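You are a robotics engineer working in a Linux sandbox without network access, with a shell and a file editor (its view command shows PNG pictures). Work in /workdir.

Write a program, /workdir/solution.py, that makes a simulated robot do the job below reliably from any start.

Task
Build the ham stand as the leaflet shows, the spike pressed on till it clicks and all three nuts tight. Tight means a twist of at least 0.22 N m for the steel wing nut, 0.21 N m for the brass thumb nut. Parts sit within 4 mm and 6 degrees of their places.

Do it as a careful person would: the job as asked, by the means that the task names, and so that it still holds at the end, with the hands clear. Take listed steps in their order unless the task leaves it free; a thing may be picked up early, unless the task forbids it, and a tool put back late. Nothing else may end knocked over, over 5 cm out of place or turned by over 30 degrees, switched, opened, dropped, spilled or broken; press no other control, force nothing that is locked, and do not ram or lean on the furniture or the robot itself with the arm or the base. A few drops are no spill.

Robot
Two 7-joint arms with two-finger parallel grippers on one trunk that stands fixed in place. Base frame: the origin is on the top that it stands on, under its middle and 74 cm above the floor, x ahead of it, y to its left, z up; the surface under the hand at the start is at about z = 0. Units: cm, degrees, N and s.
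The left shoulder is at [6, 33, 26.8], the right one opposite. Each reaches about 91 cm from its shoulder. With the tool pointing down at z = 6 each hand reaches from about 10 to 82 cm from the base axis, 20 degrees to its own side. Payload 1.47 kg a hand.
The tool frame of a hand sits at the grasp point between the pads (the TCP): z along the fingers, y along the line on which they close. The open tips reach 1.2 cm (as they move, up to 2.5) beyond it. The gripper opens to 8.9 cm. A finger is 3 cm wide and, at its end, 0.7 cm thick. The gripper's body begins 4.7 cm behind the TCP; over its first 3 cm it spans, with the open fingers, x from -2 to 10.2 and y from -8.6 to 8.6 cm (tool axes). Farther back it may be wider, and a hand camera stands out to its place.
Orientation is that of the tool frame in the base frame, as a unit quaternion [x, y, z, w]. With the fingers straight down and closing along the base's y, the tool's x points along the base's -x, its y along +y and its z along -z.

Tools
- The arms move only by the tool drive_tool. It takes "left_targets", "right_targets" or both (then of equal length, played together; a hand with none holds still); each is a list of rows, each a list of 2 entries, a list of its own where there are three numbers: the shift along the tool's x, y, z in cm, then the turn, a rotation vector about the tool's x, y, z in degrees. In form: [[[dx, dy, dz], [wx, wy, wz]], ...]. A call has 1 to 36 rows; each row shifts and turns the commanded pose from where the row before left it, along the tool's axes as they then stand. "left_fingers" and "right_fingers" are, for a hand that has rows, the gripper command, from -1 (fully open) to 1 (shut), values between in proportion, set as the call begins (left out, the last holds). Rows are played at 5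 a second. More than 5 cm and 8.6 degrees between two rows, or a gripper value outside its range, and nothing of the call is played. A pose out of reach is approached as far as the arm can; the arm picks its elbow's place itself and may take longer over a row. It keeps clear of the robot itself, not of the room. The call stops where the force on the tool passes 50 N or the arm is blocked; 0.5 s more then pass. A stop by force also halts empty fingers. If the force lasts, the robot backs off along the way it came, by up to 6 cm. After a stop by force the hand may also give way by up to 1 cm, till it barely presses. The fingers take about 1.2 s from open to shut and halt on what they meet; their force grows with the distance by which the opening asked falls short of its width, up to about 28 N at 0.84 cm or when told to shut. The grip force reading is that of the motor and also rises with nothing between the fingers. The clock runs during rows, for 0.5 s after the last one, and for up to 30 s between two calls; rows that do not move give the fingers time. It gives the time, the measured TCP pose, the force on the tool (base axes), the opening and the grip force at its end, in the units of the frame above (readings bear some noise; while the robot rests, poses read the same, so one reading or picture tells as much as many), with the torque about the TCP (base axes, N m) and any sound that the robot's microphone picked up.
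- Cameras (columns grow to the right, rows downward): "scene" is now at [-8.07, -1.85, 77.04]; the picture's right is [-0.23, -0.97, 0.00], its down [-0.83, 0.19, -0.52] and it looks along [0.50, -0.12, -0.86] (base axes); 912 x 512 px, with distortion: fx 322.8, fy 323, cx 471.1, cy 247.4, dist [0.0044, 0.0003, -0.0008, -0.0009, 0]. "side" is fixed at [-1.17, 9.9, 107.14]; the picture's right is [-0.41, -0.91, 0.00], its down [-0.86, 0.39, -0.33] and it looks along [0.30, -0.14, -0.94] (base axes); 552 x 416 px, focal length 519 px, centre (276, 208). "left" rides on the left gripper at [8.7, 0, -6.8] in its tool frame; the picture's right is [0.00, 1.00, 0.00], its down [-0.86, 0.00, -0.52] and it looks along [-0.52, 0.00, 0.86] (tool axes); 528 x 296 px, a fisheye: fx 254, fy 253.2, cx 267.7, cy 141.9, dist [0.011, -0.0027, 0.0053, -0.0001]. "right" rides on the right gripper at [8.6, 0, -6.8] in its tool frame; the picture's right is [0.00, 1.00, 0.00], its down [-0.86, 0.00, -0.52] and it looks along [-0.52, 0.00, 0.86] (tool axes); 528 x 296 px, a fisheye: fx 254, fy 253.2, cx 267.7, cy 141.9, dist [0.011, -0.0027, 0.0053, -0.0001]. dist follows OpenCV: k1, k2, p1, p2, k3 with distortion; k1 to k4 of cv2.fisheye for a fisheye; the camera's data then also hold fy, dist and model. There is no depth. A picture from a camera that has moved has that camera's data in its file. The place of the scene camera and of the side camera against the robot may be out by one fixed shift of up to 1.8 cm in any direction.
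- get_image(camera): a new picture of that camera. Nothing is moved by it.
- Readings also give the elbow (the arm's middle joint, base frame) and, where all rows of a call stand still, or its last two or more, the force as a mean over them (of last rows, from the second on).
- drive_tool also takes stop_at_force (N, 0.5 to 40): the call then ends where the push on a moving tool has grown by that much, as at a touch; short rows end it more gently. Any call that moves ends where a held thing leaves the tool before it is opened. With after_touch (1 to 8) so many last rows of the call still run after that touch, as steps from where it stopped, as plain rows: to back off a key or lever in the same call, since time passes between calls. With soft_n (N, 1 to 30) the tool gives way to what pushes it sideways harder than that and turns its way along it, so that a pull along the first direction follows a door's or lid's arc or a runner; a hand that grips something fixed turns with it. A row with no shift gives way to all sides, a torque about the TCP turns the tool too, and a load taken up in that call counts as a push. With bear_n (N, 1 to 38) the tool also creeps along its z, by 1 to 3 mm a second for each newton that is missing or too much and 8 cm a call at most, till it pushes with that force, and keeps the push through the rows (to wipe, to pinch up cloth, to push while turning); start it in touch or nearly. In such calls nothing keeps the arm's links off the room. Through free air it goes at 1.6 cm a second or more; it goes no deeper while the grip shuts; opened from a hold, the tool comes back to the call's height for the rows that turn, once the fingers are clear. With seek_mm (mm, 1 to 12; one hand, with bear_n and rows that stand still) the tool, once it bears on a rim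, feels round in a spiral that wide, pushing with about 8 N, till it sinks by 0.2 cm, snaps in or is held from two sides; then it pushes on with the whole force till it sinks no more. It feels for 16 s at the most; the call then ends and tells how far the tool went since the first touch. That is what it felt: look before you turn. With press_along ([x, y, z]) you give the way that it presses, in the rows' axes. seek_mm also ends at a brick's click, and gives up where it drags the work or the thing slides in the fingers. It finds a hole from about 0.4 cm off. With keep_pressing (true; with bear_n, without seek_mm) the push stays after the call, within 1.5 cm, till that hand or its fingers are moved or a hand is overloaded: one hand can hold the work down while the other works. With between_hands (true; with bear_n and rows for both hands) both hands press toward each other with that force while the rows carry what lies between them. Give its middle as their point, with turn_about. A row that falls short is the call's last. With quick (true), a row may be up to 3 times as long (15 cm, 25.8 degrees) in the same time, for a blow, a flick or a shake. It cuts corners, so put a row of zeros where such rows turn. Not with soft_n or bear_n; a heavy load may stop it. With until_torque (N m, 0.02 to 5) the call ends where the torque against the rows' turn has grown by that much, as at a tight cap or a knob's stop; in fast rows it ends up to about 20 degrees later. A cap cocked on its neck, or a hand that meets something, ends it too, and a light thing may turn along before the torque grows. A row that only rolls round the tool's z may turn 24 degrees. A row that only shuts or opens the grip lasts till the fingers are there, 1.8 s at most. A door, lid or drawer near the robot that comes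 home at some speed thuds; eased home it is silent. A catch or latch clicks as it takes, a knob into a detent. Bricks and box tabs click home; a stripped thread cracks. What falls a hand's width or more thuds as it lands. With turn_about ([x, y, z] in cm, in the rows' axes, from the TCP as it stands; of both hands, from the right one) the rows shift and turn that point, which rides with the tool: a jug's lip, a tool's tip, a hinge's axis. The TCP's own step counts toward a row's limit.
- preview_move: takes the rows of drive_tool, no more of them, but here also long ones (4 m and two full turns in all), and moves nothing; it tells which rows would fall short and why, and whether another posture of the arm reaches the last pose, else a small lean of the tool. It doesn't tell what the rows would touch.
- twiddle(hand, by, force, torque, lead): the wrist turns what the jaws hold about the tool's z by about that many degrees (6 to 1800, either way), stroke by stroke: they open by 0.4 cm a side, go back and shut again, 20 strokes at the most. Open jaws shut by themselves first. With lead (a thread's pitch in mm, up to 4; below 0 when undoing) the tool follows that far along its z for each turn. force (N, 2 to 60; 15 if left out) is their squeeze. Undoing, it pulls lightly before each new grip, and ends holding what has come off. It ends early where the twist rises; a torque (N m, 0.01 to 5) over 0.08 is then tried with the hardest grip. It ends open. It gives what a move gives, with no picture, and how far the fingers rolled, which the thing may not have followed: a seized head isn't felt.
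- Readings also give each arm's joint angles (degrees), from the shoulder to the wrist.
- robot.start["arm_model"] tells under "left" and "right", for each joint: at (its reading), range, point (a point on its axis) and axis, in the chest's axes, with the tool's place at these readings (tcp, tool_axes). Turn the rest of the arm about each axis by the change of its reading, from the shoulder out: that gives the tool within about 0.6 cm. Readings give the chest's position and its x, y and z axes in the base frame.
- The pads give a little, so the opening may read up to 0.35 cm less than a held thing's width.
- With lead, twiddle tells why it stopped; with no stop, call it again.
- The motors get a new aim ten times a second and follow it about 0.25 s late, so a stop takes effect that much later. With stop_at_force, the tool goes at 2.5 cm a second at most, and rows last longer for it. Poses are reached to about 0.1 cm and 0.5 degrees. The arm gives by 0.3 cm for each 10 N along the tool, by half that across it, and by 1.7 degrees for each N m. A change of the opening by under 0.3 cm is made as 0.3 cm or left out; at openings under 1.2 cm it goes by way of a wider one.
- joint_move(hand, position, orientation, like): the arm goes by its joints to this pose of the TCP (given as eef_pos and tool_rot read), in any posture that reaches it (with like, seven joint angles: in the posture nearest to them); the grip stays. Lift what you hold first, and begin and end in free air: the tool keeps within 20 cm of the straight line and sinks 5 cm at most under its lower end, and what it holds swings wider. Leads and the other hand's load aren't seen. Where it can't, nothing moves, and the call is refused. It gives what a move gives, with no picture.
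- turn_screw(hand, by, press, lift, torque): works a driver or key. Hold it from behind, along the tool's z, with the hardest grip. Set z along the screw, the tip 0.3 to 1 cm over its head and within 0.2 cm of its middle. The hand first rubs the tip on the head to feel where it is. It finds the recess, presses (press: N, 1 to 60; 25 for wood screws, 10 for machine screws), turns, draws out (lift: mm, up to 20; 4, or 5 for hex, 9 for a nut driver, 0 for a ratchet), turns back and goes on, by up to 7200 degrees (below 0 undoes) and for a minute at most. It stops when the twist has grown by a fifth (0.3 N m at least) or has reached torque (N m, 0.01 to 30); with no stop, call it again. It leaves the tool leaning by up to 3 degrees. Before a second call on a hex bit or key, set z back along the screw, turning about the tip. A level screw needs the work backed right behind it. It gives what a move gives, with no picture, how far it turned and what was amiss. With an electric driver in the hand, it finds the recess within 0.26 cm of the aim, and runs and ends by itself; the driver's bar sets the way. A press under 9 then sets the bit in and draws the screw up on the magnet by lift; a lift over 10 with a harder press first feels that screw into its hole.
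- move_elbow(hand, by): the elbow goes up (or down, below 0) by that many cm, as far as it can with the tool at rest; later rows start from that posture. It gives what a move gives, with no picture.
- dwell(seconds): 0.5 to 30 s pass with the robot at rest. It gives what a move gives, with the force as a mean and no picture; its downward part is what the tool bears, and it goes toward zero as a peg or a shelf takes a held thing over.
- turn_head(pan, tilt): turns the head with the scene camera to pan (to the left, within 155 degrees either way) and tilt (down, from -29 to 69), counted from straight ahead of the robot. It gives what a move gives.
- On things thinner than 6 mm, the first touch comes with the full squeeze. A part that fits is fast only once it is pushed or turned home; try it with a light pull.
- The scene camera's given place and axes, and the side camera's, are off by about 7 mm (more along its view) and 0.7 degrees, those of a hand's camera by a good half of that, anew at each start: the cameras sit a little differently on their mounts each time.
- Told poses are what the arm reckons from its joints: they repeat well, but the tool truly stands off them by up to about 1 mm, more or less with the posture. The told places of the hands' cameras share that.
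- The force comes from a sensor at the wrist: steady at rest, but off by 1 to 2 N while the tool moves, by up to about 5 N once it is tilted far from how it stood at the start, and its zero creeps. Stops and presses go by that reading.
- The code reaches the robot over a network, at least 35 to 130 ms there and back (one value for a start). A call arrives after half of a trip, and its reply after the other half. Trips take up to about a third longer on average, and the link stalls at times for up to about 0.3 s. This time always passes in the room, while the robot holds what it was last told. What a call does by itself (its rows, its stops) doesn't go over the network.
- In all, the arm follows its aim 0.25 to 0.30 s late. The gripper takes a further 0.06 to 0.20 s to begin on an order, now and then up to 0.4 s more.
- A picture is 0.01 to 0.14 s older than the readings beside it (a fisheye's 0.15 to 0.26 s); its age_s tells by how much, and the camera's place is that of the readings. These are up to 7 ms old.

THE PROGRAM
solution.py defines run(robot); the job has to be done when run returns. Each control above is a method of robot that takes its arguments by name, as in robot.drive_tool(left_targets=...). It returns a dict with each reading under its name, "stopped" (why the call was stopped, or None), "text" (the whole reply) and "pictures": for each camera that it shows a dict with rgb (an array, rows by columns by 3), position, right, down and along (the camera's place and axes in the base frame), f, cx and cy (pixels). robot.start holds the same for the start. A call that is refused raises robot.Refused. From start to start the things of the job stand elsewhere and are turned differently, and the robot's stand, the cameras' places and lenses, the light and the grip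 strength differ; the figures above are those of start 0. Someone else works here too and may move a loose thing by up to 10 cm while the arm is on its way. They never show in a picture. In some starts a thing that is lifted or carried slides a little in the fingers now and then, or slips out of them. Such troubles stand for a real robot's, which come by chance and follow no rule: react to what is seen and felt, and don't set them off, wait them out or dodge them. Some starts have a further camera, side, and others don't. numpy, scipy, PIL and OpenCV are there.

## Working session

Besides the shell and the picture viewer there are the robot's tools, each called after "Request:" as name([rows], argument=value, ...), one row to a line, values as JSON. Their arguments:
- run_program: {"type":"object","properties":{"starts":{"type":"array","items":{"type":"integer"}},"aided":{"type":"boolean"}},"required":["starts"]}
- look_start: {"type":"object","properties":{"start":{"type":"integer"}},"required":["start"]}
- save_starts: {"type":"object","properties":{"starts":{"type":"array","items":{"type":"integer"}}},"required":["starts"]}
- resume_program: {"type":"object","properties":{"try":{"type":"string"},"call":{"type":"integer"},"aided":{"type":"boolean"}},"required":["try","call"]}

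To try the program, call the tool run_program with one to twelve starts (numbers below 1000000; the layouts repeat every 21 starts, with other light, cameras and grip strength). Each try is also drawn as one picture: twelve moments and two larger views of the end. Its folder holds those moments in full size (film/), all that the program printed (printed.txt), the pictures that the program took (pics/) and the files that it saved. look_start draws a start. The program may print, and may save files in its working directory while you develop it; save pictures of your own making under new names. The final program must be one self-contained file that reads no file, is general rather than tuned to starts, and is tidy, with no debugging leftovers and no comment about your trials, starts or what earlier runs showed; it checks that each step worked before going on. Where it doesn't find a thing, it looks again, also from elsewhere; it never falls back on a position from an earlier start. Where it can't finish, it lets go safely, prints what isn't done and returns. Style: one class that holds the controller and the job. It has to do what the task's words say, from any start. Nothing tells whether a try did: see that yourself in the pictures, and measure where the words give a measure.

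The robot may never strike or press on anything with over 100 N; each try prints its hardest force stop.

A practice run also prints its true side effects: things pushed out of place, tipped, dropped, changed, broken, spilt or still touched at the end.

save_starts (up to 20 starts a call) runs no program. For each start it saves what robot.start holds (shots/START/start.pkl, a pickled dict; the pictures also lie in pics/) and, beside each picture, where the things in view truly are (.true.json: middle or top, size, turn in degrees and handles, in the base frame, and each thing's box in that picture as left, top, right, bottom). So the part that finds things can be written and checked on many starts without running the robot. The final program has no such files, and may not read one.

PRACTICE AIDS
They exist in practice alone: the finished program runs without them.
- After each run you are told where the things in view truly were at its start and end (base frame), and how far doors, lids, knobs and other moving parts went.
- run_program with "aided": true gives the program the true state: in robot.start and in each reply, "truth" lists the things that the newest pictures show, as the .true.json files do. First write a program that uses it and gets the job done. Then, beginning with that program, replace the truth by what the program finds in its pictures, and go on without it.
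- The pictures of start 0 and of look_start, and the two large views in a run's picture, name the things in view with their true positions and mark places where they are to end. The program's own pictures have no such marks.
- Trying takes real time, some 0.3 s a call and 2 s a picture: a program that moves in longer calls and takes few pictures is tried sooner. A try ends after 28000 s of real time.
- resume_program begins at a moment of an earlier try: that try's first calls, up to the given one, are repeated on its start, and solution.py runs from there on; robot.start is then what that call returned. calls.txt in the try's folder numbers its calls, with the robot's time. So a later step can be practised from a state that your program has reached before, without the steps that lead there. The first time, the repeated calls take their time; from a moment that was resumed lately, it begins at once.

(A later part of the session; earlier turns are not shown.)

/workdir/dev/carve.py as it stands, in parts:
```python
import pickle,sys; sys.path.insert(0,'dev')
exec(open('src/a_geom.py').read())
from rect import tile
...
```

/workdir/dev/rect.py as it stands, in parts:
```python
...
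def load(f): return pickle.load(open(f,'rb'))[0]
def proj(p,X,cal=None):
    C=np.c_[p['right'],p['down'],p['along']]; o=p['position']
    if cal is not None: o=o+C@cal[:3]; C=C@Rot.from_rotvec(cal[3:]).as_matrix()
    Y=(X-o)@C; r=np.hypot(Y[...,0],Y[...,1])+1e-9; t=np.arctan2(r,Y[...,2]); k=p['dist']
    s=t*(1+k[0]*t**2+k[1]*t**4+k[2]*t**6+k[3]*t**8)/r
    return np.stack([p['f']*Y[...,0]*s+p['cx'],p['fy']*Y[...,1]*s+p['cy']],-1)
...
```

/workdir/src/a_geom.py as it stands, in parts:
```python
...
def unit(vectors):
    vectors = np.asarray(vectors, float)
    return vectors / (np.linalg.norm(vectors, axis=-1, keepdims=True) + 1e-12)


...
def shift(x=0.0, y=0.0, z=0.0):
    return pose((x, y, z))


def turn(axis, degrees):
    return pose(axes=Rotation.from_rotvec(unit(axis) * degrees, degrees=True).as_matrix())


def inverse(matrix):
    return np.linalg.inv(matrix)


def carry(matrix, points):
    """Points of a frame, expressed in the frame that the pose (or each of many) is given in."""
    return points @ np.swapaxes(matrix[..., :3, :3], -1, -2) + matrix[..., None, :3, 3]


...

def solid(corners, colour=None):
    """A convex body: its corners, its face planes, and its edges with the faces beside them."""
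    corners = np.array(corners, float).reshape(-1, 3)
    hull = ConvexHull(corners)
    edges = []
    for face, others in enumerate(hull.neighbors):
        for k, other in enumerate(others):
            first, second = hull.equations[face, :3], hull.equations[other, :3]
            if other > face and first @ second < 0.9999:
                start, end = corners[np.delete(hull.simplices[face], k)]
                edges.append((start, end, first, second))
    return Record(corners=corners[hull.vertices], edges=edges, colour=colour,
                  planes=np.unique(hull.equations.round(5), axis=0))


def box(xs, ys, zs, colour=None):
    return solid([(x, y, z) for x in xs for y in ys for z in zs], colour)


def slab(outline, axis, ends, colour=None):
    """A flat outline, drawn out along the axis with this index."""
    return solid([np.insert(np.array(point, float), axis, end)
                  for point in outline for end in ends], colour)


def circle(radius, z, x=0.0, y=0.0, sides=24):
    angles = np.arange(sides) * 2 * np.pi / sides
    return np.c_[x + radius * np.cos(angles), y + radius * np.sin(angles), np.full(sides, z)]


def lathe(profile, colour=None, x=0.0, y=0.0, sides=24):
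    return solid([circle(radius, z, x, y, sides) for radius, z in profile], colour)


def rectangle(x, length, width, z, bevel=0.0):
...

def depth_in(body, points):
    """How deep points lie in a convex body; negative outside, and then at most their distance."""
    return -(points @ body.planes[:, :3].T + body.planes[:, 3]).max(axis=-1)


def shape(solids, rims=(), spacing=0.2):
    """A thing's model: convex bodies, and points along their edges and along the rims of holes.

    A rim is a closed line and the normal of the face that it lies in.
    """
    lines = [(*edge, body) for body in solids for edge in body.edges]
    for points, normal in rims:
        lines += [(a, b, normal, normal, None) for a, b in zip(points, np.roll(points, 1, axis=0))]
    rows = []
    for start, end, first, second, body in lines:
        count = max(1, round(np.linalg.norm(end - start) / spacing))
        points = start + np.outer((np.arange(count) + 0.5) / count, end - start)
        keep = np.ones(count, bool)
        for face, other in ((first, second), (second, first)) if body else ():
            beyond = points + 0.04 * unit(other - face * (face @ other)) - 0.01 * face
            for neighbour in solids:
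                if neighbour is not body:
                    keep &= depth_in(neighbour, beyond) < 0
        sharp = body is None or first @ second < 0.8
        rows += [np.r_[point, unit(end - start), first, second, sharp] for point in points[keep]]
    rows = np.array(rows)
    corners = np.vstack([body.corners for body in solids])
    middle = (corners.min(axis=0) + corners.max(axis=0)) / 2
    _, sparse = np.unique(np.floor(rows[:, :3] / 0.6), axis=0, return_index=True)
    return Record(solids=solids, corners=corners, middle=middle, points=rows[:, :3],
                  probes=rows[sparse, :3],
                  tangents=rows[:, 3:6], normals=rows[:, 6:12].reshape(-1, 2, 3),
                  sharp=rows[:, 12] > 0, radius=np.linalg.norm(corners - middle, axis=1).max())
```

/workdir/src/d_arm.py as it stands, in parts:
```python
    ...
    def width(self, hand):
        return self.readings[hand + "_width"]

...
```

View /workdir/tmp/m.png

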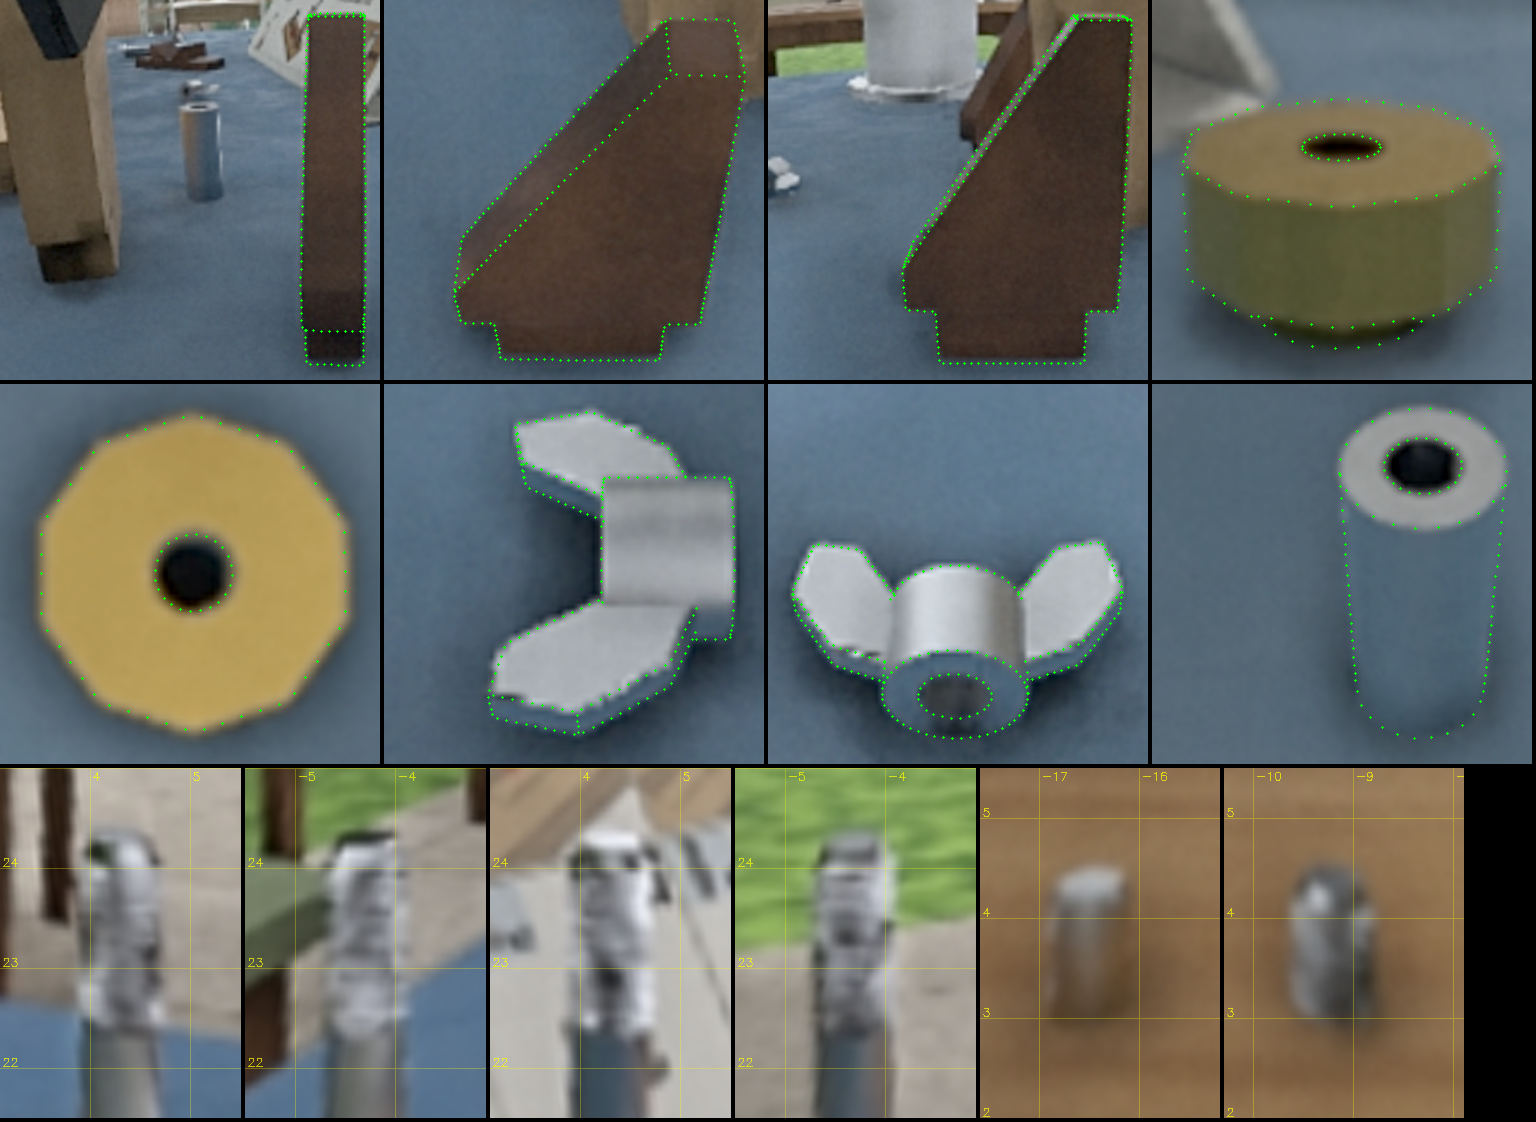

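```bash
cd /workdir && python3 - <<'EOF'
s=open('src/a_geom.py').read()
a=s.index("def depth_in(")
s=s[:a]+'''def depth_in(body, points):
    """How deep points lie in a convex body; negative outside, and then at most their distance."""
    return -(points @ body.planes[:, :3].T + body.planes[:, 3]).max(axis=-1)


def shadowed(model, eye, points, margin):
    """Which points the model, grown by a margin, hides from an eye; all in the model's frame."""
    rays = points - eye
    nearest = np.clip(rays @ (model.middle - eye) / (rays ** 2).sum(axis=1), 0, 1)
    near = np.flatnonzero(np.linalg.norm(eye + nearest[:, None] * rays - model.middle, axis=1)
                          < model.radius + 2 * abs(margin))
    hidden = np.zeros(len(points), bool)
    for body in model.solids if len(near) else ():
        outside = body.planes[:, :3] @ eye + body.planes[:, 3] - margin
        closing = -rays[near] @ body.planes[:, :3].T + 1e-12
        crossing = outside / closing
        hidden[near] |= (np.where(closing > 0, crossing, 0).max(axis=1, initial=0)
                         < np.where(closing < 0, crossing, 1).min(axis=1, initial=1))
    return hidden


def edge_points(solids, rims, spacing):
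    """Rows of point, direction, the two faces' normals and sharpness, along all open edges."""
    lines = [(*edge, body) for body in solids for edge in body.edges]
    for points, normal in rims:
        lines += [(a, b, normal, normal, None) for a, b in zip(points, np.roll(points, 1, axis=0))]
    rows = []
    for start, end, first, second, body in lines:
        count = max(1, round(np.linalg.norm(end - start) / spacing))
        points = start + np.outer((np.arange(count) + 0.5) / count, end - start)
        keep = np.ones(count, bool)
        for face, other in ((first, second), (second, first)) if body else ():
            beyond = points + 0.04 * unit(other - face * (face @ other)) - 0.01 * face
            for neighbour in solids:
                if neighbour is not body:
                    keep &= depth_in(neighbour, beyond) < 0
        sharp = body is None or first @ second < 0.8
        rows += [np.r_[point, unit(end - start), first, second, sharp] for point in points[keep]]
    return np.array(rows)


def skin_points(solids, count=260):
    """Points spread over the faces of the bodies that have the thing's own colour, and normals."""
    own = [body for body in solids if not body.odd]
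    triangles = np.vstack([body.triangles for body in own])
    normals = np.vstack([body.normals for body in own])
    sides = triangles[:, 1:] - triangles[:, :1]
    areas = np.cumsum(np.linalg.norm(np.cross(sides[:, 0], sides[:, 1]), axis=1))
    chosen = np.searchsorted(areas, (np.arange(count) + 0.5) / count * areas[-1])
    shares = np.arange(count)[:, None] * (0.7549, 0.5698) % 1
    shares = np.where(shares.sum(axis=1, keepdims=True) > 1, 1 - shares, shares)
    return triangles[chosen, 0] + (shares[..., None] * sides[chosen]).sum(axis=1), normals[chosen]


def shape(solids, rims=(), spacing=0.2):
    """A thing's model: convex bodies, and points on their faces, edges and the rims of holes.

    A rim is a closed line and the normal of the face that it lies in.
    """
    rows = edge_points(solids, rims, spacing)
    skin, facing = skin_points(solids)
    corners = np.vstack([body.corners for body in solids])
    middle = (corners.min(axis=0) + corners.max(axis=0)) / 2
    _, sparse = np.unique(np.floor(rows[:, :3] / 0.6), axis=0, return_index=True)
    return Record(solids=solids, corners=corners, middle=middle, skin=skin, facing=facing,
                  points=rows[:, :3], tangents=rows[:, 3:6], probes=rows[sparse, :3],
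                  normals=rows[:, 6:12].reshape(-1, 2, 3), sharp=rows[:, 12] > 0,
                  radius=np.linalg.norm(corners - middle, axis=1).max())
'''
s=s.replace('''def solid(corners, colour=None):
    """A convex body: its corners, its face planes, and its edges with the faces beside them."""''','''def solid(corners, odd=False):
    """A convex body with its faces and edges; an odd one is not of its thing's main colour."""''')
s=s.replace('''    return Record(corners=corners[hull.vertices], edges=edges, colour=colour,
''','''    return Record(corners=corners[hull.vertices], edges=edges, odd=odd,
                  triangles=corners[hull.simplices], normals=hull.equations[:, :3],
''')
s=s.replace("colour=None","odd=False").replace(", colour)",", odd)")
s=s.replace('''def carry(matrix''','''def upended(up):
    """The turn that points this direction of a frame straight up."""
    axis = np.cross(up, Z)
    return turn(axis if axis.any() else Y, np.degrees(np.arccos(np.clip(unit(up)[2], -1, 1))))


def carry(matrix''')
open('src/a_geom.py','w').write(s)
EOF
cat > src/c_parts.py <<'EOF'


# The parts. Each has its origin under its middle, as it stands in the finished ham stand.
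BOARD_TOP = 3.1
STUDS = (-16.5, -9.2)
RODS = (-4.3, 4.3)
MORTISE = 12.5
TENON = 1.7


def kind(name, colour, model, turns=1, ups=(Z,), grips=(), entry=0.0):
    """A sort of part: its look, its symmetry, how it can rest and how it can be gripped.

    It looks the same in so many turns about z, and rests with one of the ups on top. A grip is a
    point, the line on which the fingers close there, and the width. It meets what takes it at the
    height entry over its seat.
    """
    rests = []
    for up in ups:
        tipped = upended(up)
        x, y, _ = carry(tipped, model.middle[None])[0]
        rests.append(shift(-x, -y, -carry(tipped, model.corners)[:, 2].min()) @ tipped)
    return Record(name=name, colour=colour, shape=model, rests=rests, grips=grips, entry=entry,
                  symmetries=[turn(Z, 360 * k / turns) for k in range(turns)])


def holes(radius, z, places):
    return [(circle(radius, z, x, y), Z) for x, y in places]


def mirrored(outline, axis, ends):
    return [slab([(side * y, z) for y, z in outline], axis, ends) for side in (1, -1)]


ROD_PLACES = [(0, y) for y in RODS]
BOARD = kind("board", "wood", shape(
    [box((-21, 21), (-7.5, 7.5), (0.32, BOARD_TOP))]
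    + [lathe([(0.37, BOARD_TOP), (0.37, 4.2), (0.3, 4.4)], True, x, sides=12) for x in STUDS],
    [(rectangle(x, length, width, BOARD_TOP), Z) for x, length, width in (
        (-1.2, 9.1, 5.7), (MORTISE, 2.88, 6.88),
        (MORTISE - 4.24, 4.06, 1.66), (MORTISE + 4.24, 4.06, 1.66))], 0.3))
LEAFLET = kind("leaflet", "pale", shape(
    [slab([(-9.65, 0), (3.75, 26.5), (9.65, 0)], 0, (-21, 21))], spacing=0.6))
CRADLE = kind("cradle", "black", shape(
    [box((-5.64, 5.64), (-2.19, 2.19), (0, 0.38))]
    + mirrored([(1.8, 0.37), (5.8, 4.58), (6.19, 4.2), (2.19, 0.0)], 0, (-5.64, -0.68)),
    holes(0.465, 0.38, [(-3.15, 0), (4.15, 0)])),
    grips=[((-3.16, side * 4.1, 2.4), X, 4.96) for side in (1, -1)], entry=1.3)
SPIKE = kind("spike", "steel", shape(
    [lathe([(0.8, 0), (0.8, 1.45), (0.1, 3.2)])], [(circle(0.41, 0), -Z)]),
    turns=12, ups=(X, Z), grips=[((0, 0, 0.95), Y, 1.6)], entry=0.9)
THUMB_NUT = kind("brass thumb nut", "brass", shape(
    [lathe([(1.61, 0.6), (1.61, 1.8)], sides=10), lathe([(0.88, 0), (0.88, 0.6)])],
    holes(0.4, 1.8, [(0, 0)])), turns=10, ups=(Z, -Z, Y), grips=[((0, 0, 1.3), Y, 3.06)], entry=0.9)
CUP = kind("drip cup", "red", shape(
    [solid([rectangle(0, 8.7, 5.3, 0, 0.8), rectangle(0, 8.88, 5.5, 3.38, 0.8)])],
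    [(rectangle(0, 8.32, 4.95, 3.38, 0.5), Z)]),
    turns=2, ups=(Z, -Z, Y), grips=[((0, 0, 2.9), Y, 5.5)], entry=1.5)
UPRIGHT = kind("upright", "wood", shape(
    [box((-1.4, 1.4), (-3.4, 3.4), (0, TENON)),
     slab([(-4.15, TENON), (4.15, TENON), (5.6, 16.7), (-5.6, 16.7)], 0, (-1.39, 1.39))]
    + [lathe(profile, True, y=y, sides=12) for y in RODS for profile in (
        [(0.36, 16.7), (0.36, 22.45)], [(0.4, 22.45), (0.4, 24.1), (0.28, 24.3)])], spacing=0.3),
    turns=2, ups=(Z, X), grips=[((0, 0, 15.7), X, 2.8)], entry=TENON)
BRACE = kind("brace", "brown", shape(
    [box((-1.98, 1.98), (-0.79, 0.79), (0, TENON)),
     slab([(-2.79, TENON), (-2.79, 9.1), (-1.57, 9.1), (2.77, 2.9), (2.77, TENON)], 1,
          (-0.79, 0.79))]), ups=(Z, Y, -Y), grips=[((-0.5, 0, 5.4), Y, 1.6)], entry=TENON)
SADDLE = kind("saddle", "brown", shape(
    [box((-1.69, 1.69), (-5.78, 5.78), (0, 1.19))]
    + mirrored([(0.35, 1.19), (3.0, 1.19), (3.0, 2.98), (2.5, 2.98)], 0, (-1.69, 1.69)),
    holes(0.47, 1.19, ROD_PLACES)),
    turns=2, ups=(Z, X, -Z), grips=[((0, 0, 0.9), X, 3.4)], entry=7.6)
SPACER = kind("spacer", "steel", shape(
    [lathe([(0.9, 0), (0.9, 4.4)])], holes(0.425, 4.4, [(0, 0)]) + [(circle(0.425, 0), -Z)]),
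    turns=12, ups=(Z, X), grips=[((0, 0, 3.3), Y, 1.8)], entry=6.4)
BAR = kind("clamp bar", "steel", shape(
    [box((-1.41, 1.41), (-5.8, 5.8), (0.73, 1.5)), box((-1.1, 1.1), (-2.7, 2.7), (0, 0.73), True)],
    holes(0.455, 1.5, ROD_PLACES)),
    turns=2, ups=(Z, -Z), grips=[((0, 0, 1.1), X, 2.8)], entry=2.0)
WING_NUT = kind("wing nut", "steel", shape(
    [lathe([(0.86, 0), (0.86, 1.31)])]
    + mirrored([(0.7, 0.31), (1.52, 0.65), (2.09, 1.53), (1.89, 2.39), (1.27, 2.26), (0.7, 1.31)],
               0, (-0.2, 0.2)),
    holes(0.42, 1.31, [(0, 0)]) + [(circle(0.43, 0), -Z)], 0.15),
    turns=2, ups=(X, Z), grips=[((0, 0, 0.9), X, 1.72), ((0, 0, 1.53), Y, 4.18)], entry=1.2)
EOF
cat > dev/lib.py <<'EOF'
import sys,pickle,glob,time
for f in ('a_geom','b_robot','c_parts'): exec(open(f'/workdir/src/{f}.py').read())
np.set_printoptions(precision=2, suppress=True, linewidth=170)
TN={'ham stand board':BOARD,'wooden upright':UPRIGHT,'dark brace':BRACE,'steel spacer':SPACER,'hoof saddle':SADDLE,'clamp bar':BAR,'red drip cup':CUP,'black cradle':CRADLE,'steel wing nut':WING_NUT,'brass thumb nut':THUMB_NUT,'blunt spike':SPIKE,'leaflet':LEAFLET}
def truepose(t):
    k=TN[t['name']]; y=t['yaw']+(-90 if k is WING_NUT else 18 if k is THUMB_NUT else 0)
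    return shift(*t['centre'][:2])@turn(Z,y+(180 if k in(SPIKE,WING_NUT) else 0))@k.rests[0]@(shift(z=.32) if k is BOARD else np.eye(4))
def survey_dir(n): return glob.glob(f'/workdir/runs/00[678]_start{n}')[0]
def survey_truth(n):
    d=survey_dir(n); T=list(pickle.load(open(d+'/start.pkl','rb'))['truth'])
    for f in glob.glob(d+'/sv_*.pkl'):
        for t in pickle.load(open(f,'rb'))[2]:
            if t['name'] in TN and not any(u['name']==t['name'] and u['centre']==t['centre'] for u in T): T.append(t)
    return [t for t in T if t['name'] in TN]
EOF
cat > dev/col.py <<'EOF'
from lib import *
from rect import proj
S={}; TB=[]
for n in range(21):
    tr=survey_truth(n)
    for f in sorted(glob.glob(survey_dir(n)+'/sv_*.pkl')):
        p=pickle.load(open(f,'rb'))[0]; L=np.log(cv2.GaussianBlur(p['rgb'].astype(np.float32),(0,0),.7)+6)
        blue=(L[...,2]-L[...,0]>.25)&(L[...,1]>np.log(45)); tb=np.median(L[blue],0); TB.append(np.r_[tb[0]-tb[2],tb[1]-(tb[0]+tb[2])/2,np.exp(tb[1]),blue.mean()]); D=L-tb
        F=np.dstack([D[...,0]-D[...,2],D[...,1]-(D[...,0]+D[...,2])/2,D.mean(2)])
        S.setdefault('table',[]).append(F[blue][::500])
        for t in tr:
            k=TN[t['name']]; T=truepose(t); eye=carry(inverse(T),np.array([p['position']]))[0]; m=k.shape
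            ray=unit(m.skin-eye); ok=~shadowed(m,eye,m.skin+.03*m.facing,0)
            if k.colour=='steel': ok&=((ray-2*(ray*m.facing).sum(1,keepdims=True)*m.facing)@T[:3,:3].T)[:,2]>.3
            u=proj(p,carry(T,m.skin[ok]))
            if not len(u) or u[:,0].min()<60 or u[:,0].max()>470 or u[:,1].min()<5 or u[:,1].max()>(290 if abs(u[:,0]-265).max()<80 else 175): continue
            v=F[u[:,1].round().astype(int),u[:,0].round().astype(int)]; v=v[v[:,0]>np.percentile(v[:,0],45)]
            S.setdefault(k.name,[]).append(v)
print('table raw',np.percentile(TB,[0,5,50,95,100],axis=0).T)
for k,v in S.items(): print(f'{k:16s}',len(v),*np.percentile(np.vstack(v),[3,15,50,85,97],axis=0).T)
EOF
cd dev && time python3 col.py
```

```text
table raw [[ -0.61  -0.57  -0.44  -0.36  -0.32]
 [ -0.     0.01   0.03   0.05   0.05]
 [ 79.55  88.72 106.57 130.62 153.99]
 [  0.06   0.21   0.42   0.55   0.61]]
table            210 [-0.04 -0.02  0.    0.03  0.11] [-0.02 -0.01 -0.    0.01  0.01] [-0.35 -0.12  0.    0.07  0.14]
saddle           60 [0.77 0.84 0.93 1.02 1.11] [-0.13 -0.11 -0.1  -0.09 -0.08] [-1.18 -0.83 -0.6  -0.41 -0.31]
clamp bar        47 [0.4  0.42 0.43 0.44 0.49] [-0.04 -0.04 -0.04 -0.03 -0.02] [0.48 0.65 0.73 0.8  0.91]
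cradle           28 [0.39 0.41 0.43 0.44 0.47] [-0.07 -0.05 -0.04 -0.03 -0.03] [-1.22 -1.02 -0.64 -0.48 -0.4 ]
brass thumb nut  53 [0.85 1.1  1.28 1.37 1.63] [0.08 0.13 0.18 0.21 0.28] [-0.63 -0.11  0.16  0.29  0.42]
spacer           104 [0.19 0.35 0.39 0.42 0.57] [-0.05 -0.04 -0.04 -0.03 -0.01] [-0.47 -0.01  0.39  0.59  0.68]
drip cup         33 [0.94 1.03 1.19 1.54 1.74] [-0.62 -0.55 -0.41 -0.33 -0.29] [-1.29 -1.01 -0.61 -0.37 -0.21]
spike            61 [0.14 0.31 0.41 0.43 0.46] [-0.05 -0.04 -0.04 -0.03 -0.02] [-0.18  0.15  0.45  0.62  0.73]
wing nut         98 [0.3  0.37 0.4  0.43 0.46] [-0.05 -0.04 -0.04 -0.03 -0.02] [-0.05  0.21  0.48  0.64  0.75]
upright          28 [0.64 0.85 0.99 1.04 1.07] [-0.04 -0.02  0.01  0.02  0.03] [-0.3  -0.18 -0.01  0.23  0.31]
brace            69 [0.27 0.51 0.75 1.02 1.15] [-0.14 -0.12 -0.1  -0.08 -0.03] [-0.96 -0.8  -0.59 -0.35 -0.14]
real	0m3.555s
user	0m3.316s
sys	0m0.270s
```

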